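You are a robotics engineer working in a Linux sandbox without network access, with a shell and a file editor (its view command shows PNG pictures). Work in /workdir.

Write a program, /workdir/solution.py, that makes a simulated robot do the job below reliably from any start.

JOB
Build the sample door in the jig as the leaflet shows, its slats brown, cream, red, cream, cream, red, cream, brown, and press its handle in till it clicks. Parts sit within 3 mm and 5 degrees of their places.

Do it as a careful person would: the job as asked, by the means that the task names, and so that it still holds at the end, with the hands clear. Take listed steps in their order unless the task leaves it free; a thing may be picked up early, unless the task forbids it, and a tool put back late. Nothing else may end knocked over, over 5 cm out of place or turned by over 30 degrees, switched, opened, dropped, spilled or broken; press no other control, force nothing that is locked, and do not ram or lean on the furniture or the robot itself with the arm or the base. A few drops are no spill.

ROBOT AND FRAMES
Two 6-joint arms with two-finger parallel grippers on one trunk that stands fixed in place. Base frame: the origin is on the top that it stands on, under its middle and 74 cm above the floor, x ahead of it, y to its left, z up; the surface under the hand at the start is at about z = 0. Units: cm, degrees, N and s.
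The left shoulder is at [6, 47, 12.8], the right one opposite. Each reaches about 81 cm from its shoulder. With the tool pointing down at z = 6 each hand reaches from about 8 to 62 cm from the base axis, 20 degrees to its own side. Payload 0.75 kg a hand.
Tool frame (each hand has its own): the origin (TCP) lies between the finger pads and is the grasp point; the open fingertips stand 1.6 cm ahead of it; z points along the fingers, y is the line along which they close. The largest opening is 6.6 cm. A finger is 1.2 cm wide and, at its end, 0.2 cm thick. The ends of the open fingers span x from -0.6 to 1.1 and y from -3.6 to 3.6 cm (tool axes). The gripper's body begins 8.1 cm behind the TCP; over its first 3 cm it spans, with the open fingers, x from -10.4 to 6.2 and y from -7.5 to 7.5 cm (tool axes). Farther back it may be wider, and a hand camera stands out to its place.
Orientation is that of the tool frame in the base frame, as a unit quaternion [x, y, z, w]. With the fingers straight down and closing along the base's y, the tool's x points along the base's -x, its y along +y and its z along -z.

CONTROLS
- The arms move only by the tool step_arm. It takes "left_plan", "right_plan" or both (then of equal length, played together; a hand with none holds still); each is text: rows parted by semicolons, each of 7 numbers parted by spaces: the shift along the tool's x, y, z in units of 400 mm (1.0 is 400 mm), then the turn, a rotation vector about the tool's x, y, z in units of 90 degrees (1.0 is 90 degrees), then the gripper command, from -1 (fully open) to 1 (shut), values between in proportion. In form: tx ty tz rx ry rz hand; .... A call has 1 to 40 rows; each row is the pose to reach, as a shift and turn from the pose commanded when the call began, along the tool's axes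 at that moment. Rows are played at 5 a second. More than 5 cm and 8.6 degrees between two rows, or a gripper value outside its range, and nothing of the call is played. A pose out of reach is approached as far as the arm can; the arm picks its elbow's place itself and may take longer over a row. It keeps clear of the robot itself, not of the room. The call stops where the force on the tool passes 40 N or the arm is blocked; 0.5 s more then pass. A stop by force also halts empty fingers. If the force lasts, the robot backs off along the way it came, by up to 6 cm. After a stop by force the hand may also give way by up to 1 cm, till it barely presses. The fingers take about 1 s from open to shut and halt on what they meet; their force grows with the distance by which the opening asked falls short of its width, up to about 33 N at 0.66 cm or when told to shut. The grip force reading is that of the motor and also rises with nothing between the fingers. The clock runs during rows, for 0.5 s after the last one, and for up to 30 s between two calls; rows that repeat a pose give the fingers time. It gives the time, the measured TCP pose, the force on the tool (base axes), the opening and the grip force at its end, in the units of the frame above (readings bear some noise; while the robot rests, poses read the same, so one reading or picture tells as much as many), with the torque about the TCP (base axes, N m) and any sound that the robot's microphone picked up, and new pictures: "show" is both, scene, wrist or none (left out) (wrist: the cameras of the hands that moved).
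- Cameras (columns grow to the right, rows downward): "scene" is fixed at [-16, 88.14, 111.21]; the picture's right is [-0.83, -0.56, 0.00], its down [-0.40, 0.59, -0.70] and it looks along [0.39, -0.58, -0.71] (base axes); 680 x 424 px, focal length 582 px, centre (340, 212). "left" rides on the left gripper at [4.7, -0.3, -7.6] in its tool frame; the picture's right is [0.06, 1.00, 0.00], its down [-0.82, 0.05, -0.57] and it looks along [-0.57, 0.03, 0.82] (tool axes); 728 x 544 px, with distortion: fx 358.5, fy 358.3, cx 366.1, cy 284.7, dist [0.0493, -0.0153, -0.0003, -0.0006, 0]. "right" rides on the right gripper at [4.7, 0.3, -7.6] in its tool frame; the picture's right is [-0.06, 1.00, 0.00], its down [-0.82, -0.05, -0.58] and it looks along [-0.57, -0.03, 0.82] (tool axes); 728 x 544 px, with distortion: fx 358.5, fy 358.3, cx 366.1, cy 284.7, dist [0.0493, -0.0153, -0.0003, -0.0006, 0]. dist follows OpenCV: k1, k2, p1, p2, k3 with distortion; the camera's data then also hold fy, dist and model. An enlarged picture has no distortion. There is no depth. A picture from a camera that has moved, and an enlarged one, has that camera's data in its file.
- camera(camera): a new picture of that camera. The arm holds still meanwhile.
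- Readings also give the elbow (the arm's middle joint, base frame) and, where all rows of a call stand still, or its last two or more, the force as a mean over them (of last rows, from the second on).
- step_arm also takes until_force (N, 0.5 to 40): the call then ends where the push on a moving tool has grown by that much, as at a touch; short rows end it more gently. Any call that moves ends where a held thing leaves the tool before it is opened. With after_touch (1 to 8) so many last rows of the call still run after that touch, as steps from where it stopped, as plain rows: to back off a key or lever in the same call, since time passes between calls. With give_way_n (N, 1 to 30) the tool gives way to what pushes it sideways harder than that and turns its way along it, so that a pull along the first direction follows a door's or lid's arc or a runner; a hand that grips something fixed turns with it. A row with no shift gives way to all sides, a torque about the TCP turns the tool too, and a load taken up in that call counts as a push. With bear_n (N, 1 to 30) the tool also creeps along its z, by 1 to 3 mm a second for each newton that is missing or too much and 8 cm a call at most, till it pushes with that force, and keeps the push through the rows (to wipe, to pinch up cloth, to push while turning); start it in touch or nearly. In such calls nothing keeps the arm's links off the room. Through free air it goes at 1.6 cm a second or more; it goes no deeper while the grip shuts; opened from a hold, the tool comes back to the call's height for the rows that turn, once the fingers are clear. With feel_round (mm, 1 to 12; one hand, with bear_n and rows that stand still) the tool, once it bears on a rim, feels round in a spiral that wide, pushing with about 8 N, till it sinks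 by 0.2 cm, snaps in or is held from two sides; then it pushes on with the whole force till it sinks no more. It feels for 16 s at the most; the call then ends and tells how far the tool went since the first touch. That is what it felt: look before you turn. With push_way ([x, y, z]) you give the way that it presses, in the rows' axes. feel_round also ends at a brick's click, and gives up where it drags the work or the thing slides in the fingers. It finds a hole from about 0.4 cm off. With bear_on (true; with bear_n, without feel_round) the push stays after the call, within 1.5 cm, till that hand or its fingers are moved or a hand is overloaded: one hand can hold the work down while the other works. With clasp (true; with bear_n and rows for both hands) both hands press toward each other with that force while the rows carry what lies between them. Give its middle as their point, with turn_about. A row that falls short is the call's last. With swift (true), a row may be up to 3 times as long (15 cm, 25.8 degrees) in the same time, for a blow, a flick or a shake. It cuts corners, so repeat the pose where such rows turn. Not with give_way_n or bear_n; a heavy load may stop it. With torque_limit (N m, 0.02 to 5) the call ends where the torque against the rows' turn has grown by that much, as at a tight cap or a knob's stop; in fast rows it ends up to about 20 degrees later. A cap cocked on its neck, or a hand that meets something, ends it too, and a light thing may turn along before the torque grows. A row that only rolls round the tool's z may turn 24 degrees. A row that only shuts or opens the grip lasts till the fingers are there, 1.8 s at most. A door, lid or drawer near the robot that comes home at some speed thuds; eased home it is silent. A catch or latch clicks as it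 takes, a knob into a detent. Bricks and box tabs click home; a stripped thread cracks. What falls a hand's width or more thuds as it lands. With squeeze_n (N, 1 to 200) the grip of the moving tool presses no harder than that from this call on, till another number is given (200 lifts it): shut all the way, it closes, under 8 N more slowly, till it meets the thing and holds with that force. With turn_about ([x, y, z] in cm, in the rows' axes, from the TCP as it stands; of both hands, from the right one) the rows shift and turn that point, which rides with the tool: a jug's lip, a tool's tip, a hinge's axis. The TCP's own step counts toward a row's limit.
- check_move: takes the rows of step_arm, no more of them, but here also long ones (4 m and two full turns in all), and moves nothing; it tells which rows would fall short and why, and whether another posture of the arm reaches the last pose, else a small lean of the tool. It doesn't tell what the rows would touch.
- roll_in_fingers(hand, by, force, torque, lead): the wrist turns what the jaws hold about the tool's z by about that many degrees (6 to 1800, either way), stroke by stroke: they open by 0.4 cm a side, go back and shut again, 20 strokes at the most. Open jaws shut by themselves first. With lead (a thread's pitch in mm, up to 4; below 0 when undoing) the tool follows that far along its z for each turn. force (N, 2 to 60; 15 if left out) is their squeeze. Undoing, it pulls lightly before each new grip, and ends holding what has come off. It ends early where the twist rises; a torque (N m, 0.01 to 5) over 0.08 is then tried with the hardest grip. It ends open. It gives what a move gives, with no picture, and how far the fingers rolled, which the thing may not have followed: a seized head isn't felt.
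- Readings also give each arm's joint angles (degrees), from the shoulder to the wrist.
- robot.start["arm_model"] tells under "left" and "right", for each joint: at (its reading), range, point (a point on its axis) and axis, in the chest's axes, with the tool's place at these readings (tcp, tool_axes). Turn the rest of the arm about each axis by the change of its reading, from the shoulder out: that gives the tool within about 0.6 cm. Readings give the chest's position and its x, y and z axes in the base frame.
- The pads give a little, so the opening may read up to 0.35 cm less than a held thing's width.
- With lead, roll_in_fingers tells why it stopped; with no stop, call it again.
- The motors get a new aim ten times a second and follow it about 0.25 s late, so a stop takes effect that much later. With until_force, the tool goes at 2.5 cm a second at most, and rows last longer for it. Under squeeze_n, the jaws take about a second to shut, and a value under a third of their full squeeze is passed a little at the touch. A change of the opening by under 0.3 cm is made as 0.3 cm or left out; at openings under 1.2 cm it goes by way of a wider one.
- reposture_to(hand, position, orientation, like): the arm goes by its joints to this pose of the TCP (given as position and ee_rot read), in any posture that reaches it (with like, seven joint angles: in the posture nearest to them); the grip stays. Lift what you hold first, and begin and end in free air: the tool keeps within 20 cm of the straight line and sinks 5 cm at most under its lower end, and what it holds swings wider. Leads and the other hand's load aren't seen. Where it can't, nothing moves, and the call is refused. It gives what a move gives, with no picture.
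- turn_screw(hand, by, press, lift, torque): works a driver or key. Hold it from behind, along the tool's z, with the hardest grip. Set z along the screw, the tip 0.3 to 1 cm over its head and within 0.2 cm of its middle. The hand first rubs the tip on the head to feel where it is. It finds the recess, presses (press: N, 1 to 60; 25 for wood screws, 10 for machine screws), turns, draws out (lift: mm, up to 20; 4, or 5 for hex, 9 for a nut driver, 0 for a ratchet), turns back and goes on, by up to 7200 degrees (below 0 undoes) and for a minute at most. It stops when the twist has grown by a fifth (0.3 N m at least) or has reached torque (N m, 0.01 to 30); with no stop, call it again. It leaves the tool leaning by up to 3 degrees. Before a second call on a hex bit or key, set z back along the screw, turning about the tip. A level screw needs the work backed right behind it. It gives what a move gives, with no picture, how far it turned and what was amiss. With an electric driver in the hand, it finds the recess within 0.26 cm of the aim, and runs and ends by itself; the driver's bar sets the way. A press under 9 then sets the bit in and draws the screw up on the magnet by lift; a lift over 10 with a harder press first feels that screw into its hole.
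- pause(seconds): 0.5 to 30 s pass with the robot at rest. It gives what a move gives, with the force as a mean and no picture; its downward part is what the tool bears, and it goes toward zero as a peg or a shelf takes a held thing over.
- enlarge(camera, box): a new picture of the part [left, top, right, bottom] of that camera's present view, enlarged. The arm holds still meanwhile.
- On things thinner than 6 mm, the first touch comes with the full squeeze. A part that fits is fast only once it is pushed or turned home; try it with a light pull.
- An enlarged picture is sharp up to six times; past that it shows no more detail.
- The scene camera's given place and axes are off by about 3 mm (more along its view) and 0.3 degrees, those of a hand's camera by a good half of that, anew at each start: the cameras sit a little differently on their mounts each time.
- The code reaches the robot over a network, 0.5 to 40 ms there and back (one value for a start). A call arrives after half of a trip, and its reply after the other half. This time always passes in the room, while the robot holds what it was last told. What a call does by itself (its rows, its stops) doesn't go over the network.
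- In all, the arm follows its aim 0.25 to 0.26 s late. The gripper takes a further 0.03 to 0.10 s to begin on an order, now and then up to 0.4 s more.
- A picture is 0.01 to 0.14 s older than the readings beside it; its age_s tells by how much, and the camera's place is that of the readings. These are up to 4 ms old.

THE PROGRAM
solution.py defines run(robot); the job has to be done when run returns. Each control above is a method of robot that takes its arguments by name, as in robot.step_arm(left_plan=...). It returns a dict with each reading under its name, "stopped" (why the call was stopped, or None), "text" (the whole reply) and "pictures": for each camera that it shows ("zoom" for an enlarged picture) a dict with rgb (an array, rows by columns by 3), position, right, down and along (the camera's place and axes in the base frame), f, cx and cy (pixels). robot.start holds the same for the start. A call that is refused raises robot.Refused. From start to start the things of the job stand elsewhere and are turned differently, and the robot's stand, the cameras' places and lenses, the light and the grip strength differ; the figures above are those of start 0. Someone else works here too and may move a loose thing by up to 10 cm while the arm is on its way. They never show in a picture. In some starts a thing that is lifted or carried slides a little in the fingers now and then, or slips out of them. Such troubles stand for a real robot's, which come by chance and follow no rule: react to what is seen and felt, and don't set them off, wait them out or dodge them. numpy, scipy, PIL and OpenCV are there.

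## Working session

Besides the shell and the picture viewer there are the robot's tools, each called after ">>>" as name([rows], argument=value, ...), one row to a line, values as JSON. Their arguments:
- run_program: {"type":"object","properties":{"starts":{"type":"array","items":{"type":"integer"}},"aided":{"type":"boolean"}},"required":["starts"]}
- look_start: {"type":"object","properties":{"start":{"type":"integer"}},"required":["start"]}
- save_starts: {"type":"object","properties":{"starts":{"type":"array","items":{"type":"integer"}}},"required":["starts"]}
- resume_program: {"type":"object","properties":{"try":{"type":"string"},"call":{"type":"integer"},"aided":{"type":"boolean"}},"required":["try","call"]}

Start 0 reads:
time_s: 0.0
left_position: [31.67, 15.56, 23.78]
left_ee_rot: [0.003, 1.0, 0.006, -0.004]
left_force: [0.2, -0.7, 0.3]
left_torque: [0.02, 0.01, 0.01]
left_grip_width: 6.6
left_grip_force: 0.0
left_joint angles: [50.8, 9.9, 0.0, 75.5, 0.0, 95.6, 50.4]
left_elbow: [13.01, 38.5, 41.31]
right_position: [28.34, -5.43, 26.52]
right_ee_rot: [-0.003, 1.0, -0.008, -0.004]
right_force: [0.6, -0.3, 0.3]
right_torque: [0.02, -0.02, 0.03]
right_grip_width: 6.6
right_grip_force: 0.1
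right_joint angles: [61.7, 27.7, 0.0, 43.1, 0.0, 110.2, 61.4]
right_elbow: [15.12, -30.1, 36.6]
chest position: [-0.01, -0.01, 12.8]
chest axes: [[1.0, 0.0, 0.0], [0.0, 1.0, 0.0], [0.0, 0.0, 1.0]]
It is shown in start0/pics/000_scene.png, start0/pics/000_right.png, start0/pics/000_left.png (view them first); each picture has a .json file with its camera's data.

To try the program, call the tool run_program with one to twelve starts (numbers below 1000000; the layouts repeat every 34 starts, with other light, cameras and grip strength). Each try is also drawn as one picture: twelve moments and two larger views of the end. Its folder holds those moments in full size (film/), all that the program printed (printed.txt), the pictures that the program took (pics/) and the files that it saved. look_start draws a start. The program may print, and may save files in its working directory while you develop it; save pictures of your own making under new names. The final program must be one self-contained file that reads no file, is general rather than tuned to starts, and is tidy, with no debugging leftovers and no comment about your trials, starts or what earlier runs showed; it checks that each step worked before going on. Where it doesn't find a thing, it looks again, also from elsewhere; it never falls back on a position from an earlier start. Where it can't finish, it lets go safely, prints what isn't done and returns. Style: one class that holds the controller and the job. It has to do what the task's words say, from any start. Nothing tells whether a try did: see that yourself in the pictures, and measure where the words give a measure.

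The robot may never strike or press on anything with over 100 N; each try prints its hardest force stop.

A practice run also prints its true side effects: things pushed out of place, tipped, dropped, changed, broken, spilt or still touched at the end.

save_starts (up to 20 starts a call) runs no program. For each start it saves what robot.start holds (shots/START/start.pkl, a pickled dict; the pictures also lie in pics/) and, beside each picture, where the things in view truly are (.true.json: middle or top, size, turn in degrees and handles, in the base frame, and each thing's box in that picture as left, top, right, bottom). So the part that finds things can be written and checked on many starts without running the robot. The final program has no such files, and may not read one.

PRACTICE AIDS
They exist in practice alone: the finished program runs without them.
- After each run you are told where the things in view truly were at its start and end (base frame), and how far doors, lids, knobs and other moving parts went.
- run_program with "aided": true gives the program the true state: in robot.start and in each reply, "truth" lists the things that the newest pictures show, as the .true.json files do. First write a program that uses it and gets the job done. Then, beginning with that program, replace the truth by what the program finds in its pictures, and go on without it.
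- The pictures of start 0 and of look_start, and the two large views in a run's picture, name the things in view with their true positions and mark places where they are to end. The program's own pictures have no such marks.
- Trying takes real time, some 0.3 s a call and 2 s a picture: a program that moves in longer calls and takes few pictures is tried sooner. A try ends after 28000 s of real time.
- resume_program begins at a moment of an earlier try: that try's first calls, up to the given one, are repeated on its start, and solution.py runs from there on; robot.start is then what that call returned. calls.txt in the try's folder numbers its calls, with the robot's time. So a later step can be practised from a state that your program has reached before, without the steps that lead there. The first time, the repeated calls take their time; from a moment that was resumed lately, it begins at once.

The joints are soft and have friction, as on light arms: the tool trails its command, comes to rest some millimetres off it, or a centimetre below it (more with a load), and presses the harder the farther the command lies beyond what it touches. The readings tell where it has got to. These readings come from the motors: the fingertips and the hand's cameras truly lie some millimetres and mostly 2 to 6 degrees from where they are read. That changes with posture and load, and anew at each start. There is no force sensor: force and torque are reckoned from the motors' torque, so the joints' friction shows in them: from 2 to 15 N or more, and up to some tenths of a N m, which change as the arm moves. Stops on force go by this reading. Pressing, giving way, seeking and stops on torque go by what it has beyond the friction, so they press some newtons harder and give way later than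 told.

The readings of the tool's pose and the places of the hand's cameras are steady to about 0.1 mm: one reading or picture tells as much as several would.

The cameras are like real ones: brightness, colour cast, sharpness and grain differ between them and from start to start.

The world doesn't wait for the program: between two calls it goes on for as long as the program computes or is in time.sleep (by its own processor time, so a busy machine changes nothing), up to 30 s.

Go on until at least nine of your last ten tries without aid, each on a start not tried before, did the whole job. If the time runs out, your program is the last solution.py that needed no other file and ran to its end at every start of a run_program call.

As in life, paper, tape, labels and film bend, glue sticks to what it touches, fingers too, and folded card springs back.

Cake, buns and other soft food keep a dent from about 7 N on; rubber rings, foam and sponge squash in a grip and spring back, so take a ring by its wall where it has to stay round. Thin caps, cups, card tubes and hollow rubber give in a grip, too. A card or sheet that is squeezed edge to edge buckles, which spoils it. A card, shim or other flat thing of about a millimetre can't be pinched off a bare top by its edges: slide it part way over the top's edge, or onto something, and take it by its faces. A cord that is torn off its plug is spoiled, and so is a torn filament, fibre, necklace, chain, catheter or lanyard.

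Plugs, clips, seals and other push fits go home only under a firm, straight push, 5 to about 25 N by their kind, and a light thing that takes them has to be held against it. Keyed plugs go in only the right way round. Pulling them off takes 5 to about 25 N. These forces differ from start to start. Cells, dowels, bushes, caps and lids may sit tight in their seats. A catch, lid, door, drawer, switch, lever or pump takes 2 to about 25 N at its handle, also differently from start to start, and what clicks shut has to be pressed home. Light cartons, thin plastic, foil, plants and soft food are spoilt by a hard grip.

```bash
cd /workdir; ls -laR . | head -50; cat start0/pics/*.json; nproc; free -g; python3 -c "import cv2, scipy, numpy; print(cv2.__version__, scipy.__version__, numpy.__version__)"; pip list 2>/dev/null
```

```text
.:
total 16
drwxr-xr-x  4 agent agent 4096 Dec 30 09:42 .
drwxr-xr-x 22 root  root  4096 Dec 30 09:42 ..
drwxr-xr-x  2 agent agent 4096 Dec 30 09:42 pics
drwxr-xr-x  3 agent agent 4096 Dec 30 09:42 start0

./pics:
total 8
drwxr-xr-x 2 agent agent 4096 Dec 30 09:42 .
drwxr-xr-x 4 agent agent 4096 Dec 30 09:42 ..

./start0:
total 12
drwxr-xr-x 3 agent agent 4096 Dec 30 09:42 .
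drwxr-xr-x 4 agent agent 4096 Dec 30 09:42 ..
drwxr-xr-x 2 agent agent 4096 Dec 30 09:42 pics

./start0/pics:
total 1404
drwxr-xr-x 2 agent agent   4096 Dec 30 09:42 .
drwxr-xr-x 3 agent agent   4096 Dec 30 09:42 ..
-rw-r--r-- 1 agent agent    272 Jan  1  1970 000_left.json
-rw-r--r-- 1 agent agent 451638 Jan  1  1970 000_left.png
-rw-r--r-- 1 agent agent    277 Jan  1  1970 000_right.json
-rw-r--r-- 1 agent agent 538373 Jan  1  1970 000_right.png
-rw-r--r-- 1 agent agent    196 Jan  1  1970 000_scene.json
-rw-r--r-- 1 agent agent 420427 Jan  1  1970 000_scene.png
{"position": [27.18, 15.14, 31.44], "right": [-0.0527, 0.9985, 0.0123], "down": [0.8223, 0.0364, 0.5679], "along": [0.5666, 0.04, -0.8229], "f": 358.5, "cx": 366.1, "cy": 284.7, "fy": 358.3, "dist": [0.0493, -0.0153, -0.0003, -0.0006, 0], "model": "radial", "age_s": 0.02}{"position": [23.74, -4.95, 34.16], "right": [0.0566, 0.9982, -0.0167], "down": [0.8216, -0.0371, 0.5688], "along": [0.5672, -0.0459, -0.8222], "f": 358.5, "cx": 366.1, "cy": 284.7, "fy": 358.3, "dist": [0.0493, -0.0153, -0.0003, -0.0006, 0], "model": "radial", "age_s": 0.043}{"position": [-16.0, 88.14, 111.21], "right": [-0.8286, -0.5598, 0.0], "down": [-0.3976, 0.5886, -0.7039], "along": [0.394, -0.5833, -0.7103], "f": 582.5, "cx": 340.0, "cy": 212.0, "age_s": 0.053}2
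               total        used        free      shared  buff/cache   available
Mem:               3           0           3           0           0           3
Swap:              0           0           0
4.12.0 1.16.1 2.3.5
```

View /workdir/start0/pics/000_scene.png

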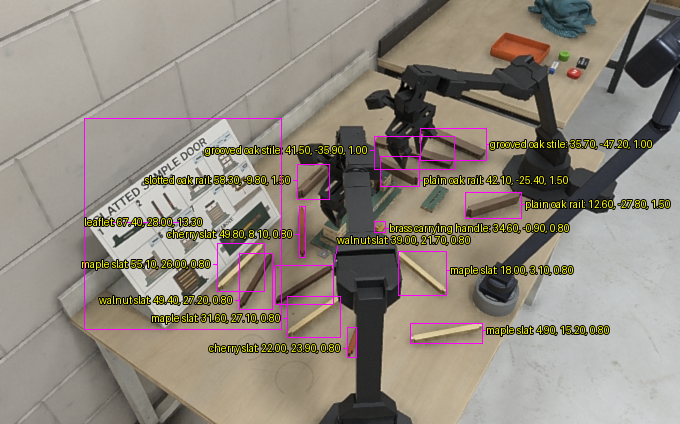

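View /workdir/start0/pics/000_right.png

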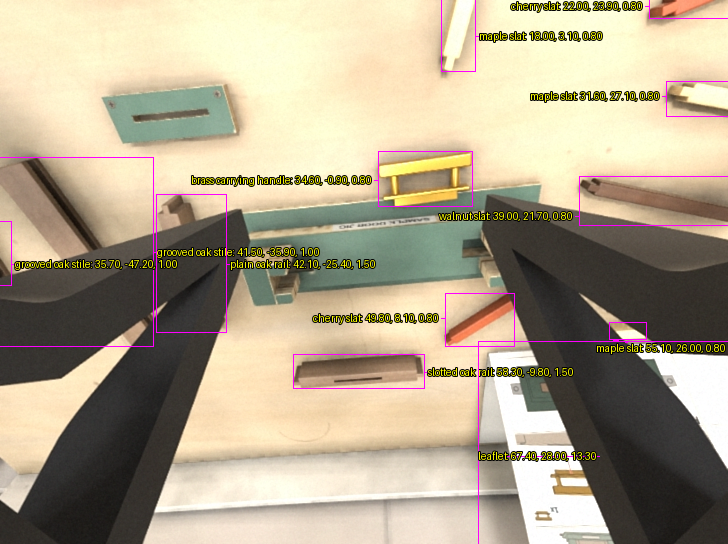

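View /workdir/start0/pics/000_left.png

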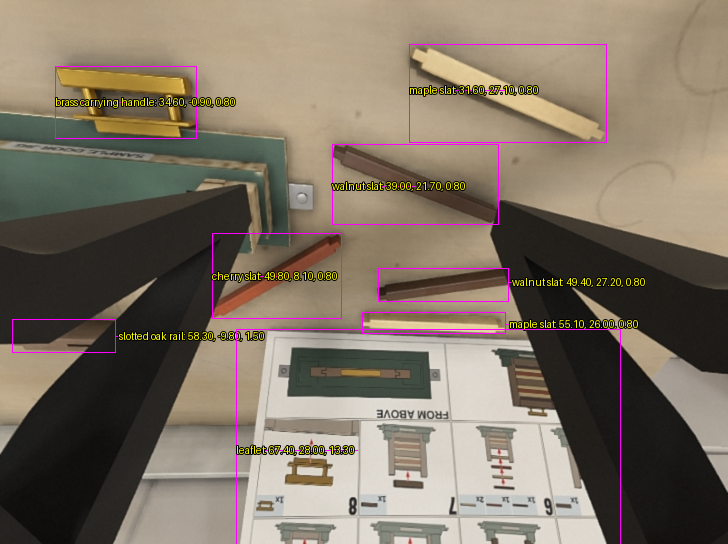

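>>> save_starts(starts=[0,1,2,3,4,5,6,7,8,9,10,11,12,13,14,15,16,17,18,19])

```text
shots/0: start.pkl, pics/000_scene.true.json, pics/000_right.true.json, pics/000_left.true.json
shots/1: start.pkl, pics/000_scene.true.json, pics/000_right.true.json, pics/000_left.true.json
shots/2: start.pkl, pics/000_scene.true.json, pics/000_right.true.json, pics/000_left.true.json
shots/3: start.pkl, pics/000_scene.true.json, pics/000_right.true.json, pics/000_left.true.json
shots/4: start.pkl, pics/000_scene.true.json, pics/000_right.true.json, pics/000_left.true.json
shots/5: start.pkl, pics/000_scene.true.json, pics/000_right.true.json, pics/000_left.true.json
shots/6: start.pkl, pics/000_scene.true.json, pics/000_right.true.json, pics/000_left.true.json
shots/7: start.pkl, pics/000_scene.true.json, pics/000_right.true.json, pics/000_left.true.json
shots/8: start.pkl, pics/000_scene.true.json, pics/000_right.true.json, pics/000_left.true.json
shots/9: start.pkl, pics/000_scene.true.json, pics/000_right.true.json, pics/000_left.true.json
shots/10: start.pkl, pics/000_scene.true.json, pics/000_right.true.json, pics/000_left.true.json
shots/11: start.pkl, pics/000_scene.true.json, pics/000_right.true.json, pics/000_left.true.json
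shots/12: start.pkl, pics/000_scene.true.json, pics/000_right.true.json, pics/000_left.true.json
shots/13: start.pkl, pics/000_scene.true.json, pics/000_right.true.json, pics/000_left.true.json
shots/14: start.pkl, pics/000_scene.true.json, pics/000_right.true.json, pics/000_left.true.json
shots/15: start.pkl, pics/000_scene.true.json, pics/000_right.true.json, pics/000_left.true.json
shots/16: start.pkl, pics/000_scene.true.json, pics/000_right.true.json, pics/000_left.true.json
shots/17: start.pkl, pics/000_scene.true.json, pics/000_right.true.json, pics/000_left.true.json
shots/18: start.pkl, pics/000_scene.true.json, pics/000_right.true.json, pics/000_left.true.json
shots/19: start.pkl, pics/000_scene.true.json, pics/000_right.true.json, pics/000_left.true.json
```

```bash
cd /workdir; ls -R shots | head -30; ls pics | head; cat shots/0/*.true.json shots/0/pics/*.true.json 2>/dev/null | head -c 9000
```

```text
shots:
0
1
10
11
12
13
14
15
16
17
18
19
2
3
4
5
6
7
8
9

shots/0:
pics
start.pkl

shots/0/pics:
000_left.json
000_left.png
000_left.true.json
{"time_s": 0.0, "things": [{"name": "grooved oak stile", "centre": [41.5, -35.9, 1.0], "size": [3.2, 1.9, 24.0], "yaw": -83.0, "tilt": 90, "foot_top_z": [0.0, 1.9]}, {"name": "grooved oak stile", "centre": [35.7, -47.2, 1.0], "size": [3.2, 1.9, 24.0], "yaw": -95.0, "tilt": 90, "foot_top_z": [0.0, 1.9]}, {"name": "plain oak rail", "centre": [42.1, -25.4, 1.5], "size": [16.5, 1.9, 3.0], "yaw": 175.0, "tilt": 0, "foot_top_z": [0.0, 3.0]}, {"name": "walnut slat", "centre": [49.4, 27.2, 0.8], "size": [16.5, 1.3, 1.6], "yaw": -76.0, "tilt": 0, "foot_top_z": [0.0, 1.6], "box": [378, 268, 508, 301]}, {"name": "maple slat", "centre": [4.9, 15.2, 0.8], "size": [16.5, 1.3, 1.6], "yaw": -134.0, "tilt": 0, "foot_top_z": [0.0, 1.6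]}, {"name": "cherry slat", "centre": [49.8, 8.1, 0.8], "size": [16.5, 1.3, 1.6], "yaw": 127.0, "tilt": 0, "foot_top_z": [0.0, 1.6], "box": [212, 233, 341, 318]}, {"name": "maple slat", "centre": [31.6, 27.1, 0.8], "size": [16.5, 1.3, 1.6], "yaw": -105.0, "tilt": 0, "foot_top_z": [0.0, 1.6], "box": [409, 44, 606, 142]}, {"name": "plain oak rail", "centre": [12.6, -27.8, 1.5], "size": [16.5, 1.9, 3.0], "yaw": -124.0, "tilt": 0, "foot_top_z": [0.0, 3.0]}, {"name": "maple slat", "centre": [55.1, 26.0, 0.8], "size": [16.5, 1.3, 1.6], "yaw": -90.0, "tilt": 0, "foot_top_z": [0.0, 1.6], "box": [362, 312, 505, 333]}, {"name": "cherry slat", "centre": [22.0, 23.9, 0.8], "size": [16.5, 1.3, 1.6], "yaw": -75.0, "tilt": 0, "foot_top_z": [0.0, 1.6]}, {"name": "maple slat", "centre": [18.0, 3.1, 0.8], "size": [16.5, 1.3, 1.6], "yaw": -16.0, "tilt": 0, "foot_top_z": [0.0, 1.6]}, {"name": "walnut slat", "centre": [39.0, 21.7, 0.8], "size": [16.5, 1.3, 1.6], "yaw": -107.0, "tilt": 0, "foot_top_z": [0.0, 1.6], "box": [332, 144, 498, 224]}, {"name": "slotted oak rail", "centre": [58.3, -9.8, 1.5], "size": [16.5, 1.9, 3.0], "yaw": -90.0, "tilt": 0, "foot_top_z": [0.0, 3.0], "box": [12, 319, 115, 352]}, {"name": "brass carrying handle", "centre": [34.6, -0.9, 0.8], "size": [8.4, 1.4, 4.1], "yaw": -88.0, "tilt": 96, "foot_top_z": [-0.1, 1.7], "box": [55, 66, 196, 138]}, {"name": "leaflet", "centre": [67.4, 28.0, 13.3], "size": [42.0, 19.3, 26.5], "yaw": -90.0, "tilt": 0, "foot_top_z": [0.0, 26.5], "box": [236, 329, 620, 574]}]}{"time_s": 0.0, "things": [{"name": "grooved oak stile", "centre": [41.5, -35.9, 1.0], "size": [3.2, 1.9, 24.0], "yaw": -83.0, "tilt": 90, "foot_top_z": [0.0, 1.9], "box": [-10, 157, 153, 346]}, {"name": "grooved oak stile", "centre": [35.7, -47.2, 1.0], "size": [3.2, 1.9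, 24.0], "yaw": -95.0, "tilt": 90, "foot_top_z": [0.0, 1.9], "box": [-24, 221, 11, 285]}, {"name": "plain oak rail", "centre": [42.1, -25.4, 1.5], "size": [16.5, 1.9, 3.0], "yaw": 175.0, "tilt": 0, "foot_top_z": [0.0, 3.0], "box": [156, 194, 226, 332]}, {"name": "walnut slat", "centre": [49.4, 27.2, 0.8], "size": [16.5, 1.3, 1.6], "yaw": -76.0, "tilt": 0, "foot_top_z": [0.0, 1.6]}, {"name": "maple slat", "centre": [4.9, 15.2, 0.8], "size": [16.5, 1.3, 1.6], "yaw": -134.0, "tilt": 0, "foot_top_z": [0.0, 1.6]}, {"name": "cherry slat", "centre": [49.8, 8.1, 0.8], "size": [16.5, 1.3, 1.6], "yaw": 127.0, "tilt": 0, "foot_top_z": [0.0, 1.6], "box": [445, 293, 514, 346]}, {"name": "maple slat", "centre": [31.6, 27.1, 0.8], "size": [16.5, 1.3, 1.6], "yaw": -105.0, "tilt": 0, "foot_top_z": [0.0, 1.6], "box": [666, 81, 756, 116]}, {"name": "plain oak rail", "centre": [12.6, -27.8, 1.5], "size": [16.5, 1.9, 3.0], "yaw": -124.0, "tilt": 0, "foot_top_z": [0.0, 3.0]}, {"name": "maple slat", "centre": [55.1, 26.0, 0.8], "size": [16.5, 1.3, 1.6], "yaw": -90.0, "tilt": 0, "foot_top_z": [0.0, 1.6], "box": [609, 322, 646, 339]}, {"name": "cherry slat", "centre": [22.0, 23.9, 0.8], "size": [16.5, 1.3, 1.6], "yaw": -75.0, "tilt": 0, "foot_top_z": [0.0, 1.6], "box": [649, -6, 730, 18]}, {"name": "maple slat", "centre": [18.0, 3.1, 0.8], "size": [16.5, 1.3, 1.6], "yaw": -16.0, "tilt": 0, "foot_top_z": [0.0, 1.6], "box": [441, -3, 475, 71]}, {"name": "walnut slat", "centre": [39.0, 21.7, 0.8], "size": [16.5, 1.3, 1.6], "yaw": -107.0, "tilt": 0, "foot_top_z": [0.0, 1.6], "box": [579, 176, 754, 225]}, {"name": "slotted oak rail", "centre": [58.3, -9.8, 1.5], "size": [16.5, 1.9, 3.0], "yaw": -90.0, "tilt": 0, "foot_top_z": [0.0, 3.0], "box": [293, 354, 424, 388]}, {"name": "brass carrying handle",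 "centre": [34.6, -0.9, 0.8], "size": [8.4, 1.4, 4.1], "yaw": -88.0, "tilt": 96, "foot_top_z": [-0.1, 1.7], "box": [378, 151, 472, 206]}, {"name": "leaflet", "centre": [67.4, 28.0, 13.3], "size": [42.0, 19.3, 26.5], "yaw": -90.0, "tilt": 0, "foot_top_z": [0.0, 26.5], "box": [478, 341, 756, 575]}]}{"time_s": 0.0, "things": [{"name": "grooved oak stile", "centre": [41.5, -35.9, 1.0], "size": [3.2, 1.9, 24.0], "yaw": -83.0, "tilt": 90, "foot_top_z": [0.0, 1.9], "box": [374, 136, 454, 169]}, {"name": "grooved oak stile", "centre": [35.7, -47.2, 1.0], "size": [3.2, 1.9, 24.0], "yaw": -95.0, "tilt": 90, "foot_top_z": [0.0, 1.9], "box": [420, 128, 486, 160]}, {"name": "plain oak rail", "centre": [42.1, -25.4, 1.5], "size": [16.5, 1.9, 3.0], "yaw": 175.0, "tilt": 0, "foot_top_z": [0.0, 3.0], "box": [380, 156, 419, 186]}, {"name": "walnut slat", "centre": [49.4, 27.2, 0.8], "size": [16.5, 1.3, 1.6], "yaw": -76.0, "tilt": 0, "foot_top_z": [0.0, 1.6], "box": [239, 253, 272, 309]}, {"name": "maple slat", "centre": [4.9, 15.2, 0.8], "size": [16.5, 1.3, 1.6], "yaw": -134.0, "tilt": 0, "foot_top_z": [0.0, 1.6], "box": [410, 323, 482, 343]}, {"name": "cherry slat", "centre": [49.8, 8.1, 0.8], "size": [16.5, 1.3, 1.6], "yaw": 127.0, "tilt": 0, "foot_top_z": [0.0, 1.6], "box": [299, 206, 305, 257]}, {"name": "maple slat", "centre": [31.6, 27.1, 0.8], "size": [16.5, 1.3, 1.6], "yaw": -105.0, "tilt": 0, "foot_top_z": [0.0, 1.6], "box": [287, 296, 340, 337]}, {"name": "plain oak rail", "centre": [12.6, -27.8, 1.5], "size": [16.5, 1.9, 3.0], "yaw": -124.0, "tilt": 0, "foot_top_z": [0.0, 3.0], "box": [465, 192, 521, 218]}, {"name": "maple slat", "centre": [55.1, 26.0, 0.8], "size": [16.5, 1.3, 1.6], "yaw": -90.0, "tilt": 0, "foot_top_z": [0.0, 1.6], "box": [217, 243, 264, 291]}, {"name": "cherry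 slat", "centre": [22.0, 23.9, 0.8], "size": [16.5, 1.3, 1.6], "yaw": -75.0, "tilt": 0, "foot_top_z": [0.0, 1.6], "box": [347, 327, 356, 357]}, {"name": "maple slat", "centre": [18.0, 3.1, 0.8], "size": [16.5, 1.3, 1.6], "yaw": -16.0, "tilt": 0, "foot_top_z": [0.0, 1.6], "box": [398, 251, 446, 295]}, {"name": "walnut slat", "centre": [39.0, 21.7, 0.8], "size": [16.5, 1.3, 1.6], "yaw": -107.0, "tilt": 0, "foot_top_z": [0.0, 1.6], "box": [275, 265, 333, 304]}, {"name": "slotted oak rail", "centre": [58.3, -9.8, 1.5], "size": [16.5, 1.9, 3.0], "yaw": -90.0, "tilt": 0, "foot_top_z": [0.0, 3.0], "box": [297, 164, 329, 199]}, {"name": "brass carrying handle", "centre": [34.6, -0.9, 0.8], "size": [8.4, 1.4, 4.1], "yaw": -88.0, "tilt": 96, "foot_top_z": [-0.1, 1.7], "box": [374, 221, 385, 232]}, {"name": "leaflet", "centre": [67.4, 28.0, 13.3], "size": [42.0, 19.3, 26.5], "yaw": -90.0, "tilt": 0, "foot_top_z": [0.0, 26.5], "box": [84, 118, 281, 329]}]}
```

>>> save_starts(starts=[20,21,22,23,24,25,26,27,28,29,30,31,32,33])

```text
shots/20: start.pkl, pics/000_scene.true.json, pics/000_right.true.json, pics/000_left.true.json
shots/21: start.pkl, pics/000_scene.true.json, pics/000_right.true.json, pics/000_left.true.json
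shots/22: start.pkl, pics/000_scene.true.json, pics/000_right.true.json, pics/000_left.true.json
shots/23: start.pkl, pics/000_scene.true.json, pics/000_right.true.json, pics/000_left.true.json
shots/24: start.pkl, pics/000_scene.true.json, pics/000_right.true.json, pics/000_left.true.json
shots/25: start.pkl, pics/000_scene.true.json, pics/000_right.true.json, pics/000_left.true.json
shots/26: start.pkl, pics/000_scene.true.json, pics/000_right.true.json, pics/000_left.true.json
shots/27: start.pkl, pics/000_scene.true.json, pics/000_right.true.json, pics/000_left.true.json
shots/28: start.pkl, pics/000_scene.true.json, pics/000_right.true.json, pics/000_left.true.json
shots/29: start.pkl, pics/000_scene.true.json, pics/000_right.true.json, pics/000_left.true.json
shots/30: start.pkl, pics/000_scene.true.json, pics/000_right.true.json, pics/000_left.true.json
shots/31: start.pkl, pics/000_scene.true.json, pics/000_right.true.json, pics/000_left.true.json
shots/32: start.pkl, pics/000_scene.true.json, pics/000_right.true.json, pics/000_left.true.json
shots/33: start.pkl, pics/000_scene.true.json, pics/000_right.true.json, pics/000_left.true.json
```

```bash
cd /workdir; python3 -c "
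import pickle
s=pickle.load(open('shots/0/start.pkl','rb'))
for k,v in s.items():
    if k=='pictures':
        for c,p in v.items(): print(c,{a:(b if a!='rgb' else b.shape) for a,b in p.items()})
    else: print(k,repr(v))
"
python3 -c "
import cv2,numpy as np
ims=[cv2.imread(f'shots/{i}/pics/000_scene.png') for i in range(1,7)]
cv2.imwrite('pics/m1.png',np.vstack([np.hstack(ims[i:i+2]) for i in range(0,6,2)]))
"
```

```text
stopped None
text 'time_s: 0.0\nleft_position: [31.67, 15.56, 23.78]\nleft_ee_rot: [0.003, 1.0, 0.006, -0.004]\nleft_force: [0.2, -0.7, 0.3]\nleft_torque: [0.02, 0.01, 0.01]\nleft_grip_width: 6.6\nleft_grip_force: 0.0\nleft_joint angles: [50.8, 9.9, 0.0, 75.5, 0.0, 95.6, 50.4]\nleft_elbow: [13.01, 38.5, 41.31]\nright_position: [28.34, -5.43, 26.52]\nright_ee_rot: [-0.003, 1.0, -0.008, -0.004]\nright_force: [0.6, -0.3, 0.3]\nright_torque: [0.02, -0.02, 0.03]\nright_grip_width: 6.6\nright_grip_force: 0.1\nright_joint angles: [61.7, 27.7, 0.0, 43.1, 0.0, 110.2, 61.4]\nright_elbow: [15.12, -30.1, 36.6]\nchest position: [-0.01, -0.01, 12.8]\nchest axes: [[1.0, 0.0, 0.0], [0.0, 1.0, 0.0], [0.0, 0.0, 1.0]]'
time_s 0.0
left_position [31.67, 15.56, 23.78]
left_ee_rot [0.003, 1.0, 0.006, -0.004]
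left_force [0.2, -0.7, 0.3]
left_torque [0.02, 0.01, 0.01]
left_grip_width 6.6
left_grip_force 0.0
left_joint angles [50.8, 9.9, 0.0, 75.5, 0.0, 95.6, 50.4]
left_elbow [13.01, 38.5, 41.31]
right_position [28.34, -5.43, 26.52]
right_ee_rot [-0.003, 1.0, -0.008, -0.004]
right_force [0.6, -0.3, 0.3]
right_torque [0.02, -0.02, 0.03]
right_grip_width 6.6
right_grip_force 0.1
right_joint angles [61.7, 27.7, 0.0, 43.1, 0.0, 110.2, 61.4]
right_elbow [15.12, -30.1, 36.6]
chest position [-0.01, -0.01, 12.8]
chest axes [[1.0, 0.0, 0.0], [0.0, 1.0, 0.0], [0.0, 0.0, 1.0]]
scene {'position': array([-16.  ,  88.14, 111.21]), 'right': array([-0.8286, -0.5598,  0.    ]), 'down': array([-0.3976,  0.5886, -0.7039]), 'along': array([ 0.394 , -0.5833, -0.7103]), 'f': 582.5, 'cx': 340.0, 'cy': 212.0, 'age_s': 0.053, 'rgb': (424, 680, 3)}
right {'position': array([23.74, -4.95, 34.16]), 'right': array([ 0.0566,  0.9982, -0.0167]), 'down': array([ 0.8216, -0.0371,  0.5688]), 'along': array([ 0.5672, -0.0459, -0.8222]), 'f': 358.5, 'cx': 366.1, 'cy': 284.7, 'fy': 358.3, 'dist': array([ 0.0493, -0.0153, -0.0003, -0.0006,  0.    ]), 'model': 'radial', 'age_s': 0.043, 'rgb': (544, 728, 3)}
left {'position': array([27.18, 15.14, 31.44]), 'right': array([-0.0527,  0.9985,  0.0123]), 'down': array([0.8223, 0.0364, 0.5679]), 'along': array([ 0.5666,  0.04  , -0.8229]), 'f': 358.5, 'cx': 366.1, 'cy': 284.7, 'fy': 358.3, 'dist': array([ 0.0493, -0.0153, -0.0003, -0.0006,  0.    ]), 'model': 'radial', 'age_s': 0.02, 'rgb': (544, 728, 3)}
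arm_model {'left': {'at': [50.77, 9.88, 0.0, 75.49, -0.01, 95.57, 50.41], 'range': [[-175.0, 175.0], [-104.0, 70.0], [0.0, 0.0], [2.0, 178.0], [-175.0, 175.0], [-105.0, 126.0], [-175.0, 175.0]], 'point': [[6.0, 47.0, -4.8], [6.0, 47.0, 0.0], [6.0, 47.0, 0.0], [12.96, 38.47, 28.54], [25.57, 23.03, 30.15], [31.87, 15.31, 30.96], [31.77, 15.44, 20.49]], 'axis': [[0.0, 0.0, -1.0], [0.7746, 0.6324, 0.0], [0.0, 0.0, 0.0], [0.7746, 0.6324, 0.0], [-0.6303, 0.7721, -0.0808], [0.7746, 0.6324, 0.0002], [0.0102, -0.0127, 0.9999]], 'slides': [False, False, False, False, False, False, False], 'tcp': [31.68, 15.56, 10.99], 'tool_axes': [[-0.9999, 0.0055, 0.0095], [0.0056, 0.9999, 0.0127], [-0.0094, 0.0127, -0.9999]]}, 'right': {'at': [61.73, 27.68, 0.0, 43.11, 0.04, 110.23, 61.44], 'range': [[-175.0, 175.0], [-104.0, 70.0], [0.0, 0.0], [2.0, 178.0], [-175.0, 175.0], [-105.0, 126.0], [-175.0, 175.0]], 'point': [[6.0, -47.0, -4.8], [6.0, -47.0, 0.0], [6.0, -47.0, 0.0], [15.1, -30.08, 23.8], [24.05, -13.45, 30.39], [28.52, -5.13, 33.68], [28.42, -5.29, 23.21]], 'axis': [[0.0, 0.0, 1.0], [-0.8807, 0.4737, 0.0], [0.0, 0.0, 0.0], [-0.8807, 0.4737, 0.0], [0.4473, 0.8316, 0.3291], [-0.8808, 0.4735, 0.0006], [-0.009, -0.0153, -0.9998]], 'slides': [False, False, False, False, False, False, False], 'tcp': [28.35, -5.44, 13.71], 'tool_axes': [[-1.0, -0.0044, 0.0082], [-0.0045, 0.9999, -0.0152], [-0.0082, -0.0153, -0.9999]]}}
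```

View /workdir/pics/m1.png

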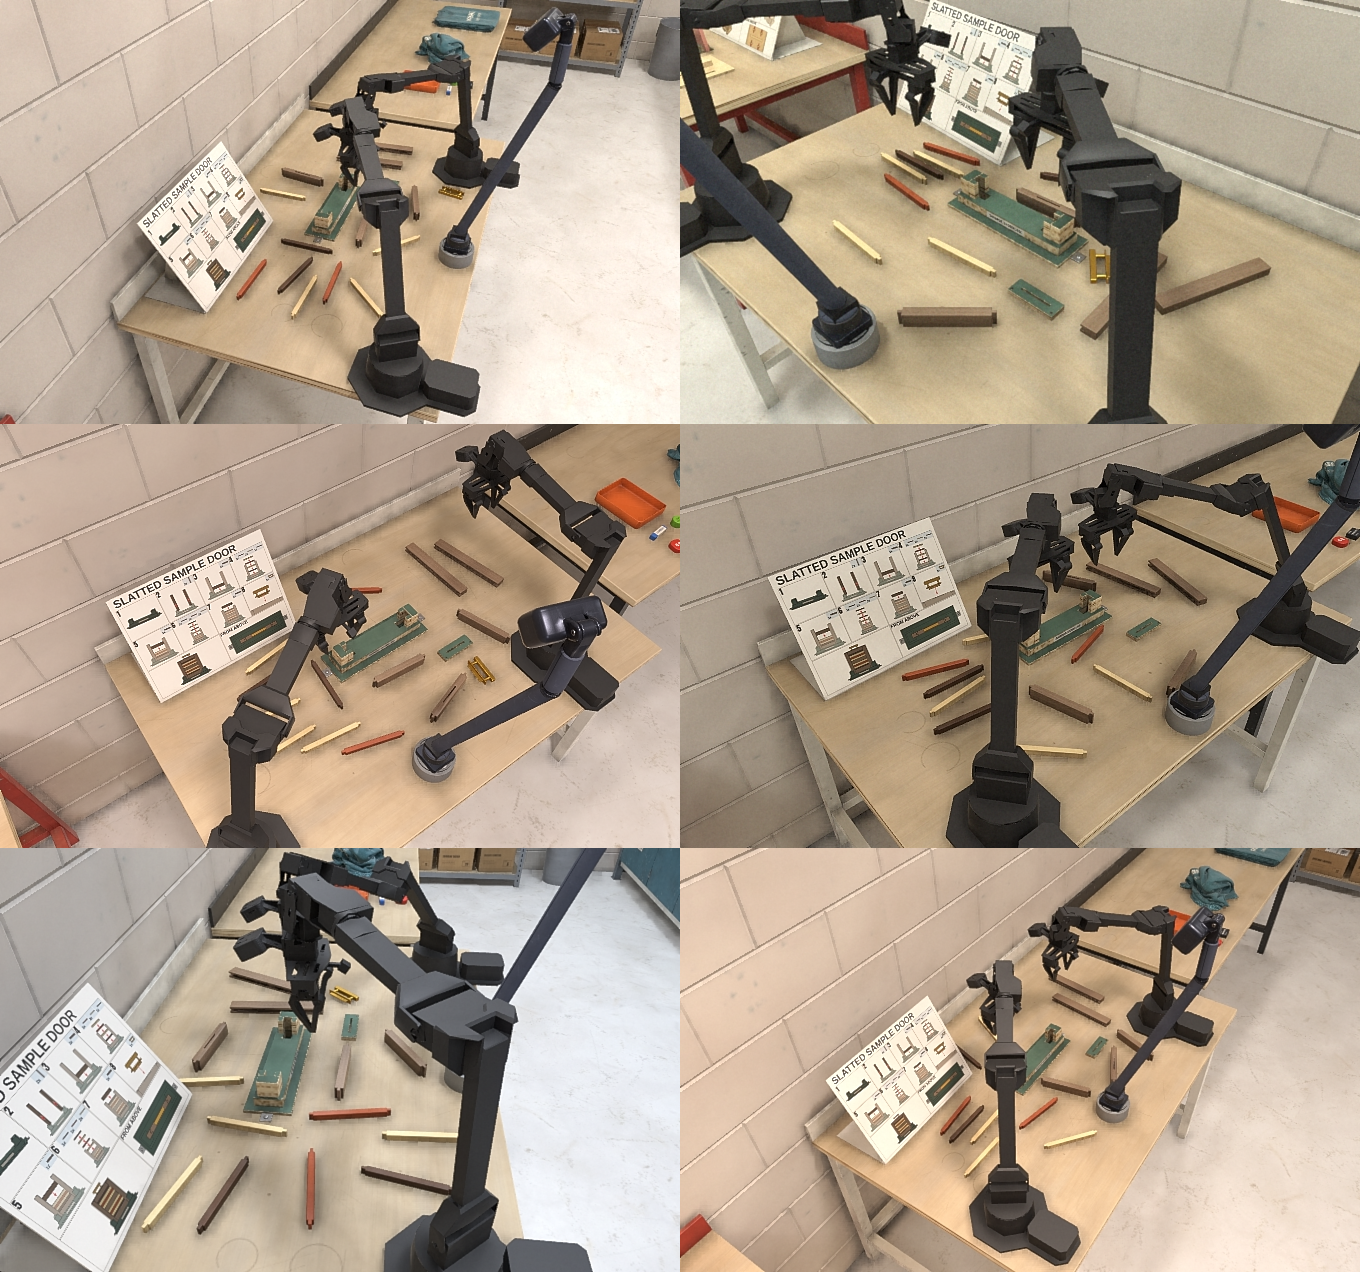

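```bash
cd /workdir; cat > dump.py <<'E'
import json,glob
for i in range(34):
    t=json.load(open(f'shots/{i}/pics/000_scene.true.json'))['things']
    print('--',i,len(t))
    print('; '.join(f"{x['name'].replace(' oak','').replace('brass carrying ','')} {x['centre'][0]:.0f},{x['centre'][1]:.0f},{x['centre'][2]} y{x['yaw']:.0f} t{x['tilt']}" for x in t))
E
python3 dump.py | head -40
cat > solution.py <<'E'
import numpy as np, cv2
def run(robot):
    for i,(cam,box) in enumerate([("scene",[90,90,310,290]),("scene",[100,110,200,200]),("scene",[170,90,280,190]),("scene",[130,170,230,290]),("scene",[200,140,310,240]),("scene",[300,160,440,270]),("scene",[420,190,520,270])]):
        r=robot.enlarge(camera=cam,box=box)
        print(r.keys(), r['text'])
E
```

```text
-- 0 15
grooved stile 42,-36,1.0 y-83 t90; grooved stile 36,-47,1.0 y-95 t90; plain rail 42,-25,1.5 y175 t0; walnut slat 49,27,0.8 y-76 t0; maple slat 5,15,0.8 y-134 t0; cherry slat 50,8,0.8 y127 t0; maple slat 32,27,0.8 y-105 t0; plain rail 13,-28,1.5 y-124 t0; maple slat 55,26,0.8 y-90 t0; cherry slat 22,24,0.8 y-75 t0; maple slat 18,3,0.8 y-16 t0; walnut slat 39,22,0.8 y-107 t0; slotted rail 58,-10,1.5 y-90 t0; handle 35,-1,0.8 y-88 t96; leaflet 67,28,13.3 y-90 t0
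-- 1 14
grooved stile 39,-41,1.0 y-85 t90; grooved stile 38,-52,1.0 y-85 t90; plain rail 29,-3,1.5 y-84 t0; walnut slat 43,10,0.8 y-179 t0; maple slat 18,1,0.8 y-134 t0; cherry slat 52,29,0.8 y88 t0; maple slat 20,25,0.8 y139 t0; plain rail 17,-21,1.5 y106 t0; maple slat 60,-12,0.8 y1 t0; cherry slat 30,22,0.8 y-87 t0; maple slat 36,30,0.8 y89 t0; walnut slat 41,23,0.8 y-103 t0; slotted rail 58,-23,1.5 y173 t0; handle 7,-32,0.7 y169 t92
-- 2 15
grooved stile 39,-28,1.0 y-89 t90; grooved stile 50,-39,1.0 y-115 t90; plain rail 14,-9,1.5 y-49 t0; walnut slat 61,-1,0.8 y-66 t0; maple slat 16,19,0.8 y-94 t0; cherry slat 50,29,0.8 y-80 t0; maple slat 39,32,0.8 y-92 t0; plain rail 28,-35,1.5 y-167 t0; maple slat 45,27,0.8 y-88 t0; cherry slat 33,25,0.8 y-96 t0; maple slat 26,1,0.8 y-85 t0; walnut slat 42,31,0.8 y-90 t0; slotted rail 48,-3,1.5 y-87 t0; handle 41,-21,0.7 y-143 t92; leaflet 66,37,13.3 y-95 t0
-- 3 15
grooved stile 47,-42,1.0 y-87 t90; grooved stile 44,-51,1.0 y-79 t90; plain rail 25,-9,1.5 y-95 t0; walnut slat 43,22,0.8 y-85 t0; maple slat 24,26,0.8 y-90 t0; cherry slat 55,-16,0.8 y-124 t0; maple slat 34,25,0.8 y-96 t0; plain rail 23,-38,1.5 y18 t0; maple slat 49,16,0.8 y-81 t0; cherry slat 12,9,0.8 y-106 t0; maple slat 19,16,0.8 y-97 t0; walnut slat 33,8,0.8 y-5 t0; slotted rail 11,-15,1.5 y-73 t0; handle 13,-27,0.7 y-7 t92; leaflet 63,26,13.3 y-90 t0
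-- 4 15
grooved stile 47,-31,1.0 y-81 t90; grooved stile 36,-42,1.0 y-105 t90; plain rail 21,19,1.5 y16 t0; walnut slat 31,37,0.8 y82 t0; maple slat 13,30,0.8 y44 t0; cherry slat 49,33,0.8 y-109 t0; maple slat 38,34,0.8 y-84 t0; plain rail 9,-10,1.5 y-73 t0; maple slat 50,15,0.8 y-112 t0; cherry slat 32,-2,0.8 y106 t0; maple slat 17,3,0.8 y6 t0; walnut slat 43,32,0.8 y-92 t0; slotted rail 56,-17,1.5 y26 t0; handle 56,-3,0.7 y-113 t92; leaflet 67,37,13.3 y-89 t0
-- 5 15
grooved stile 47,-24,1.0 y-86 t90; grooved stile 52,-37,1.0 y-112 t90; plain rail 27,1,1.5 y-91 t0; walnut slat 13,30,0.8 y168 t0; maple slat 44,19,0.8 y-8 t0; cherry slat 24,14,0.8 y10 t0; maple slat 10,19,0.8 y3 t0; plain rail 14,-7,1.5 y123 t0; maple slat 56,7,0.8 y-170 t0; cherry slat 29,33,0.8 y97 t0; maple slat 53,36,0.8 y-106 t0; walnut slat 44,36,0.8 y-105 t0; slotted rail 58,-5,1.5 y82 t0; handle 30,-32,0.7 y-39 t92; leaflet 67,32,13.3 y-90 t0
-- 6 15
grooved stile 31,-36,1.0 y-96 t90; grooved stile 39,-46,1.0 y-96 t90; plain rail 16,0,1.5 y14 t0; walnut slat 52,6,0.8 y-14 t0; maple slat 5,17,0.8 y52 t0; cherry slat 38,28,0.8 y-85 t0; maple slat 28,26,0.8 y-89 t0; plain rail 6,-29,1.5 y-18 t0; maple slat 52,-9,0.8 y154 t0; cherry slat 18,14,0.8 y78 t0; maple slat 23,36,0.8 y89 t0; walnut slat 34,29,0.8 y-91 t0; slotted rail 8,-16,1.5 y117 t0; handle 53,-20,0.7 y58 t92; leaflet 54,32,13.3 y-89 t0
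-- 7 15
grooved stile 47,-36,1.0 y-86 t90; grooved stile 44,-51,1.0 y-58 t90; plain rail 12,-14,1.5 y144 t0; walnut slat 47,22,0.8 y-90 t0; maple slat 18,6,0.8 y129 t0; cherry slat 52,26,0.8 y75 t0; maple slat 36,16,0.8 y-97 t0; plain rail 8,-33,1.5 y154 t0; maple slat 54,-16,0.8 y126 t0; cherry slat 41,22,0.8 y89 t0; maple slat 28,5,0.8 y88 t0; walnut slat 25,25,0.8 y50 t0; slotted rail 59,-26,1.5 y1 t0; handle 22,-49,0.7 y-19 t92; leaflet 67,23,13.3 y-90 t0
-- 8 15
grooved stile 46,-22,1.0 y-85 t90; grooved stile 42,-38,1.0 y-116 t90; plain rail 32,-8,1.5 y-109 t0; walnut slat 46,32,0.8 y-84 t0; maple slat 22,12,0.8 y-127 t0; cherry slat 51,33,0.8 y-90 t0; maple slat 9,26,0.8 y-87 t0; plain rail 12,-26,1.5 y-125 t0; maple slat 55,31,0.8 y-90 t0; cherry slat 25,30,0.8 y-62 t0; maple slat 41,21,0.8 y-1 t0; walnut slat 35,40,0.8 y95 t0; slotted rail 64,-1,1.5 y178 t0; handle 12,-10,0.7 y-131 t92; leaflet 67,32,13.3 y-90 t0
-- 9 15
grooved stile 44,-36,1.0 y-83 t90; grooved stile 42,-43,1.0 y-86 t90; plain rail 27,-6,1.5 y106 t0; walnut slat 31,23,0.8 y85 t0; maple slat 16,29,0.8 y131 t0; cherry slat 45,15,0.8 y-1 t0; maple slat 11,16,0.8 y-168 t0; plain rail 13,1,1.5 y-93 t0; maple slat 55,28,0.8 y-89 t0; cherry slat 25,8,0.8 y-177 t0; maple slat 52,-5,0.8 y-75 t0; walnut slat 42,29,0.8 y141 t0; slotted rail 50,-26,1.5 y-173 t0; handle 10,-24,0.7 y153 t92; leaflet 67,28,13.3 y-90 t0
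-- 10 15
grooved stile 53,-38,1.0 y-80 t90; grooved stile 50,-49,1.0 y-92 t90; plain rail 21,-13,1.5 y20 t0; walnut slat 41,30,0.8 y84 t0; maple slat 19,34,0.8 y2 t0; cherry slat 46,22,0.8 y-89 t0; maple slat 32,25,0.8 y-93 t0; plain rail 21,-37,1.5 y162 t0; maple slat 49,3,0.8 y88 t0; cherry slat 24,14,0.8 y-109 t0; maple slat 36,32,0.8 y-93 t0; walnut slat 14,20,0.8 y-120 t0; slotted rail 58,-14,1.5 y-60 t0; handle 12,-5,0.7 y-13 t92; leaflet 62,28,13.3 y-91 t0
-- 11 15
grooved stile 48,-30,1.0 y-93 t90; grooved stile 46,-38,1.0 y-85 t90; plain rail 14,-27,1.5 y165 t0; walnut slat 47,46,0.8 y87 t0; maple slat 42,30,0.8 y-84 t0; cherry slat 48,12,0.8 y-78 t0; maple slat 38,31,0.8 y-90 t0; plain rail 17,-1,1.5 y94 t0; maple slat 53,24,0.8 y-96 t0; cherry slat 8,18,0.8 y85 t0; maple slat 22,34,0.8 y150 t0; walnut slat 27,15,0.8 y34 t0; slotted rail 61,-17,1.5 y-7 t0; handle 20,-38,0.7 y157 t92; leaflet 67,25,13.3 y-89 t0
-- 12 15
grooved stile 45,-40,1.0 y-83 t90; grooved stile 36,-47,1.0 y-91 t90; plain rail 13,-8,1.5 y26 t0; walnut slat 35,18,0.8 y-101 t0; maple slat 9,6,0.8 y-100 t0; cherry slat 47,-13,0.8 y-71 t0; maple slat 14,34,0.8 y-162 t0; plain rail 30,-53,1.5 y0 t0; maple slat 44,23,0.8 y-84 t0; cherry slat 18,19,0.8 y67 t0; maple slat 40,28,0.8 y92 t0; walnut slat 27,22,0.8 y107 t0; slotted rail 6,-28,1.5 y-85 t0; handle 42,-30,0.7 y32 t92; leaflet 57,21,13.3 y-90 t0
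-- 13 15
grooved stile 26,-27,1.0 y-89 t90; grooved stile 25,-42,1.0 y-114 t90; plain rail 16,7,1.5 y-165 t0; walnut slat 28,29,0.8 y-91 t0; maple slat 16,20,0.8 y-74 t0; cherry slat 39,28,0.8 y-96 t0; maple slat 45,19,0.8 y86 t0; plain rail -6,-20,1.5 y-68 t0; maple slat 43,-0,0.8 y146 t0; cherry slat 5,24,0.8 y-128 t0; maple slat 23,24,0.8 y80 t0; walnut slat 33,25,0.8 y-80 t0; slotted rail 30,-20,1.5 y4 t0; handle 9,-10,0.7 y-114 t92; leaflet 57,33,13.3 y-90 t0
-- 14 15
grooved stile 43,-31,1.0 y-93 t90; grooved stile 42,-40,1.0 y-105 t90; plain rail 17,-5,1.5 y86 t0; walnut slat 55,-8,0.8 y-11 t0; maple slat 16,15,0.8 y-72 t0; cherry slat 52,30,0.8 y-89 t0; maple slat 38,30,0.8 y-73 t0; plain rail 8,-29,1.5 y51 t0; maple slat 55,32,0.8 y-86 t0; cherry slat 24,34,0.8 y86 t0; maple slat 27,2,0.8 y56 t0; walnut slat 53,11,0.8 y-106 t0; slotted rail 62,-18,1.5 y-22 t0; handle 41,-23,0.7 y20 t92; leaflet 68,32,13.3 y-90 t0
-- 15 15
grooved stile 42,-34,1.0 y-85 t90; grooved stile 35,-46,1.0 y-65 t90; plain rail 21,-4,1.5 y89 t0; walnut slat 40,36,0.8 y90 t0; maple slat 10,12,0.8 y-102 t0; cherry slat 28,11,0.8 y16 t0; maple slat 44,16,0.8 y115 t0; plain rail 13,-27,1.5 y78 t0; maple slat 50,26,0.8 y-90 t0; cherry slat 20,29,0.8 y-79 t0; maple slat 30,25,0.8 y-105 t0; walnut slat 36,25,0.8 y-92 t0; slotted rail 33,-26,1.5 y5 t0; handle 51,-20,0.7 y138 t92; leaflet 62,28,13.3 y-90 t0
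-- 16 15
grooved stile 52,-32,1.0 y-96 t90; grooved stile 50,-40,1.0 y-95 t90; plain rail 20,-24,1.5 y113 t0; walnut slat 47,19,0.8 y4 t0; maple slat 25,42,0.8 y172 t0; cherry slat 48,30,0.8 y-78 t0; maple slat 38,31,0.8 y-90 t0; plain rail 26,-42,1.5 y111 t0; maple slat 55,31,0.8 y-89 t0; cherry slat 31,17,0.8 y-80 t0; maple slat 6,18,0.8 y-38 t0; walnut slat 42,34,0.8 y-86 t0; slotted rail 57,-16,1.5 y-134 t0; handle 36,-18,0.7 y25 t92; leaflet 67,33,13.3 y-90 t0
-- 17 15
grooved stile 49,-33,1.0 y-68 t90; grooved stile 42,-46,1.0 y-109 t90; plain rail 7,-15,1.5 y154 t0; walnut slat 24,34,0.8 y-82 t0; maple slat 22,14,0.8 y89 t0; cherry slat 35,16,0.8 y-6 t0; maple slat 35,24,0.8 y-157 t0; plain rail 20,-40,1.5 y91 t0; maple slat 48,20,0.8 y89 t0; cherry slat 16,30,0.8 y74 t0; maple slat 5,17,0.8 y125 t0; walnut slat 50,-3,0.8 y87 t0; slotted rail 57,-10,1.5 y-109 t0; handle 29,-19,0.8 y-89 t95; leaflet 63,27,13.3 y-90 t0
-- 18 15
grooved stile 42,-40,1.0 y-78 t90; grooved stile 51,-51,1.0 y-72 t90; plain rail 14,-18,1.5 y-180 t0; walnut slat 45,24,0.8 y-81 t0; maple slat 28,7,0.8 y-87 t0; cherry slat 50,18,0.8 y-92 t0; maple slat 33,19,0.8 y80 t0; plain rail 12,-31,1.5 y-53 t0; maple slat 54,30,0.8 y-95 t0; cherry slat 22,33,0.8 y-137 t0; maple slat 16,9,0.8 y120 t0; walnut slat 58,-1,0.8 y174 t0; slotted rail 58,-14,1.5 y104 t0; handle 29,-12,0.7 y-54 t92; leaflet 67,24,13.3 y-90 t0
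-- 19 15
grooved stile 45,-28,1.0 y-105 t90; grooved stile 49,-42,1.0 y-85 t90; plain rail 25,12,1.5 y10 t0; walnut slat 38,28,0.8 y-84 t0; maple slat 25,30,0.8 y-89 t0; cherry slat 48,19,0.8 y94 t0; maple slat 10,14,0.8 y-89 t0; plain rail 18,-27,1.5 y52 t0; maple slat 53,33,0.8 y-96 t0; cherry slat 28,34,0.8 y-91 t0; maple slat 33,26,0.8 y-89 t0; walnut slat 44,31,0.8 y-92 t0; slotted rail 56,1,1.5 y-88 t0; handle 16,-2,0.7 y-58 t92; leaflet 67,33,13.3 y-90 t0
```

>>> run_program(starts=[3], aided=true)

```text
start 3: the program ran to its end; ended at 0 s after 7 calls; force stops 0; side effects: none; picture: runs/003_start3/film.png
truly, at the start (base frame, cm): grooved oak stile middle [47.3, -41.6, 1.0], turned -87.0 degrees; grooved oak stile middle [43.5, -51.4, 1.0], turned -79.0 degrees; plain oak rail middle [24.8, -9.4, 1.5], turned -95.0 degrees; walnut slat middle [42.7, 21.9, 0.8], turned -85.0 degrees; maple slat middle [24.2, 26.0, 0.8], turned -90.0 degrees; cherry slat middle [54.6, -16.4, 0.8], turned -124.0 degrees; maple slat middle [33.6, 24.9, 0.8], turned -96.0 degrees; plain oak rail middle [22.8, -37.9, 1.5], turned 18.0 degrees; maple slat middle [49.1, 16.1, 0.8], turned -81.0 degrees; cherry slat middle [12.3, 8.7, 0.8], turned -106.0 degrees; maple slat middle [19.4, 16.3, 0.8], turned -97.0 degrees; walnut slat middle [32.8, 8.5, 0.8], turned -5.0 degrees; slotted oak rail middle [11.0, -14.7, 1.5], turned -73.0 degrees; brass carrying handle middle [12.6, -27.3, 0.7], turned -7.0 degrees; leaflet middle [62.6, 25.5, 13.3], turned -90.0 degrees
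truly, at the end (base frame, cm): grooved oak stile middle [47.3, -41.6, 1.0], turned -87.0 degrees; grooved oak stile middle [43.5, -51.4, 1.0], turned -79.0 degrees; plain oak rail middle [24.8, -9.4, 1.5], turned -95.0 degrees; walnut slat middle [42.7, 21.9, 0.8], turned -85.0 degrees; maple slat middle [24.2, 26.0, 0.8], turned -90.0 degrees; cherry slat middle [54.6, -16.4, 0.8], turned -124.0 degrees; maple slat middle [33.6, 24.9, 0.8], turned -96.0 degrees; plain oak rail middle [22.8, -37.9, 1.5], turned 18.0 degrees; maple slat middle [49.1, 16.1, 0.8], turned -81.0 degrees; cherry slat middle [12.3, 8.7, 0.8], turned -106.0 degrees; maple slat middle [19.4, 16.3, 0.8], turned -97.0 degrees; walnut slat middle [32.8, 8.5, 0.8], turned -5.0 degrees; slotted oak rail middle [11.0, -14.7, 1.5], turned -73.0 degrees; brass carrying handle middle [12.6, -27.3, 0.7], turned -7.0 degrees; leaflet middle [62.6, 25.5, 13.3], turned -90.0 degrees
dict_keys(['stopped', 'text', '2.12 times; it has an f, cx and cy of its own', 'truth', 'pictures']) 2.12 times; it has an f, cx and cy of its own
dict_keys(['stopped', 'text', '4.71 times; it has an f, cx and cy of its own', 'truth', 'pictures']) 4.71 times; it has an f, cx and cy of its own
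dict_keys(['stopped', 'text', '4.24 times; it has an f, cx and cy of its own', 'truth', 'pictures']) 4.24 times; it has an f, cx and cy of its own
dict_keys(['stopped', 'text', '3.53 times; it has an f, cx and cy of its own', 'truth', 'pictures']) 3.53 times; it has an f, cx and cy of its own
dict_keys(['stopped', 'text', '4.24 times; it has an f, cx and cy of its own', 'truth', 'pictures']) 4.24 times; it has an f, cx and cy of its own
dict_keys(['stopped', 'text', '3.85 times; it has an f, cx and cy of its own', 'truth', 'pictures']) 3.85 times; it has an f, cx and cy of its own
dict_keys(['stopped', 'text', '5.30 times; it has an f, cx and cy of its own', 'truth', 'pictures']) 5.30 times; it has an f, cx and cy of its own
```

```bash
cd /workdir; ls -R runs/003_start3; cat runs/003_start3/calls.txt
```

```text
runs/003_start3:
calls.txt
film
film.png
pics
printed.txt
solution.py

runs/003_start3/film:
00_0s.png
01_0s.png
02_0s.png
03_0s.png
04_0s.png
05_0s.png
06_0s.png
07_0s.png
08_0s.png
09_0s.png
10_0s.png
11_0s.png

runs/003_start3/pics:
000_left.json
000_left.png
000_right.json
000_right.png
000_scene.json
000_scene.png
001_zoom.json
001_zoom.png
002_zoom.json
002_zoom.png
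003_zoom.json
003_zoom.png
004_zoom.json
004_zoom.png
005_zoom.json
005_zoom.png
006_zoom.json
006_zoom.png
007_zoom.json
007_zoom.png
1 0.1 s enlarge
2 0.1 s enlarge
3 0.1 s enlarge
4 0.1 s enlarge
5 0.2 s enlarge
6 0.2 s enlarge
7 0.3 s enlarge
```

View /workdir/runs/003_start3/pics/001_zoom.png

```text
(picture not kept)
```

View /workdir/runs/003_start3/pics/006_zoom.png

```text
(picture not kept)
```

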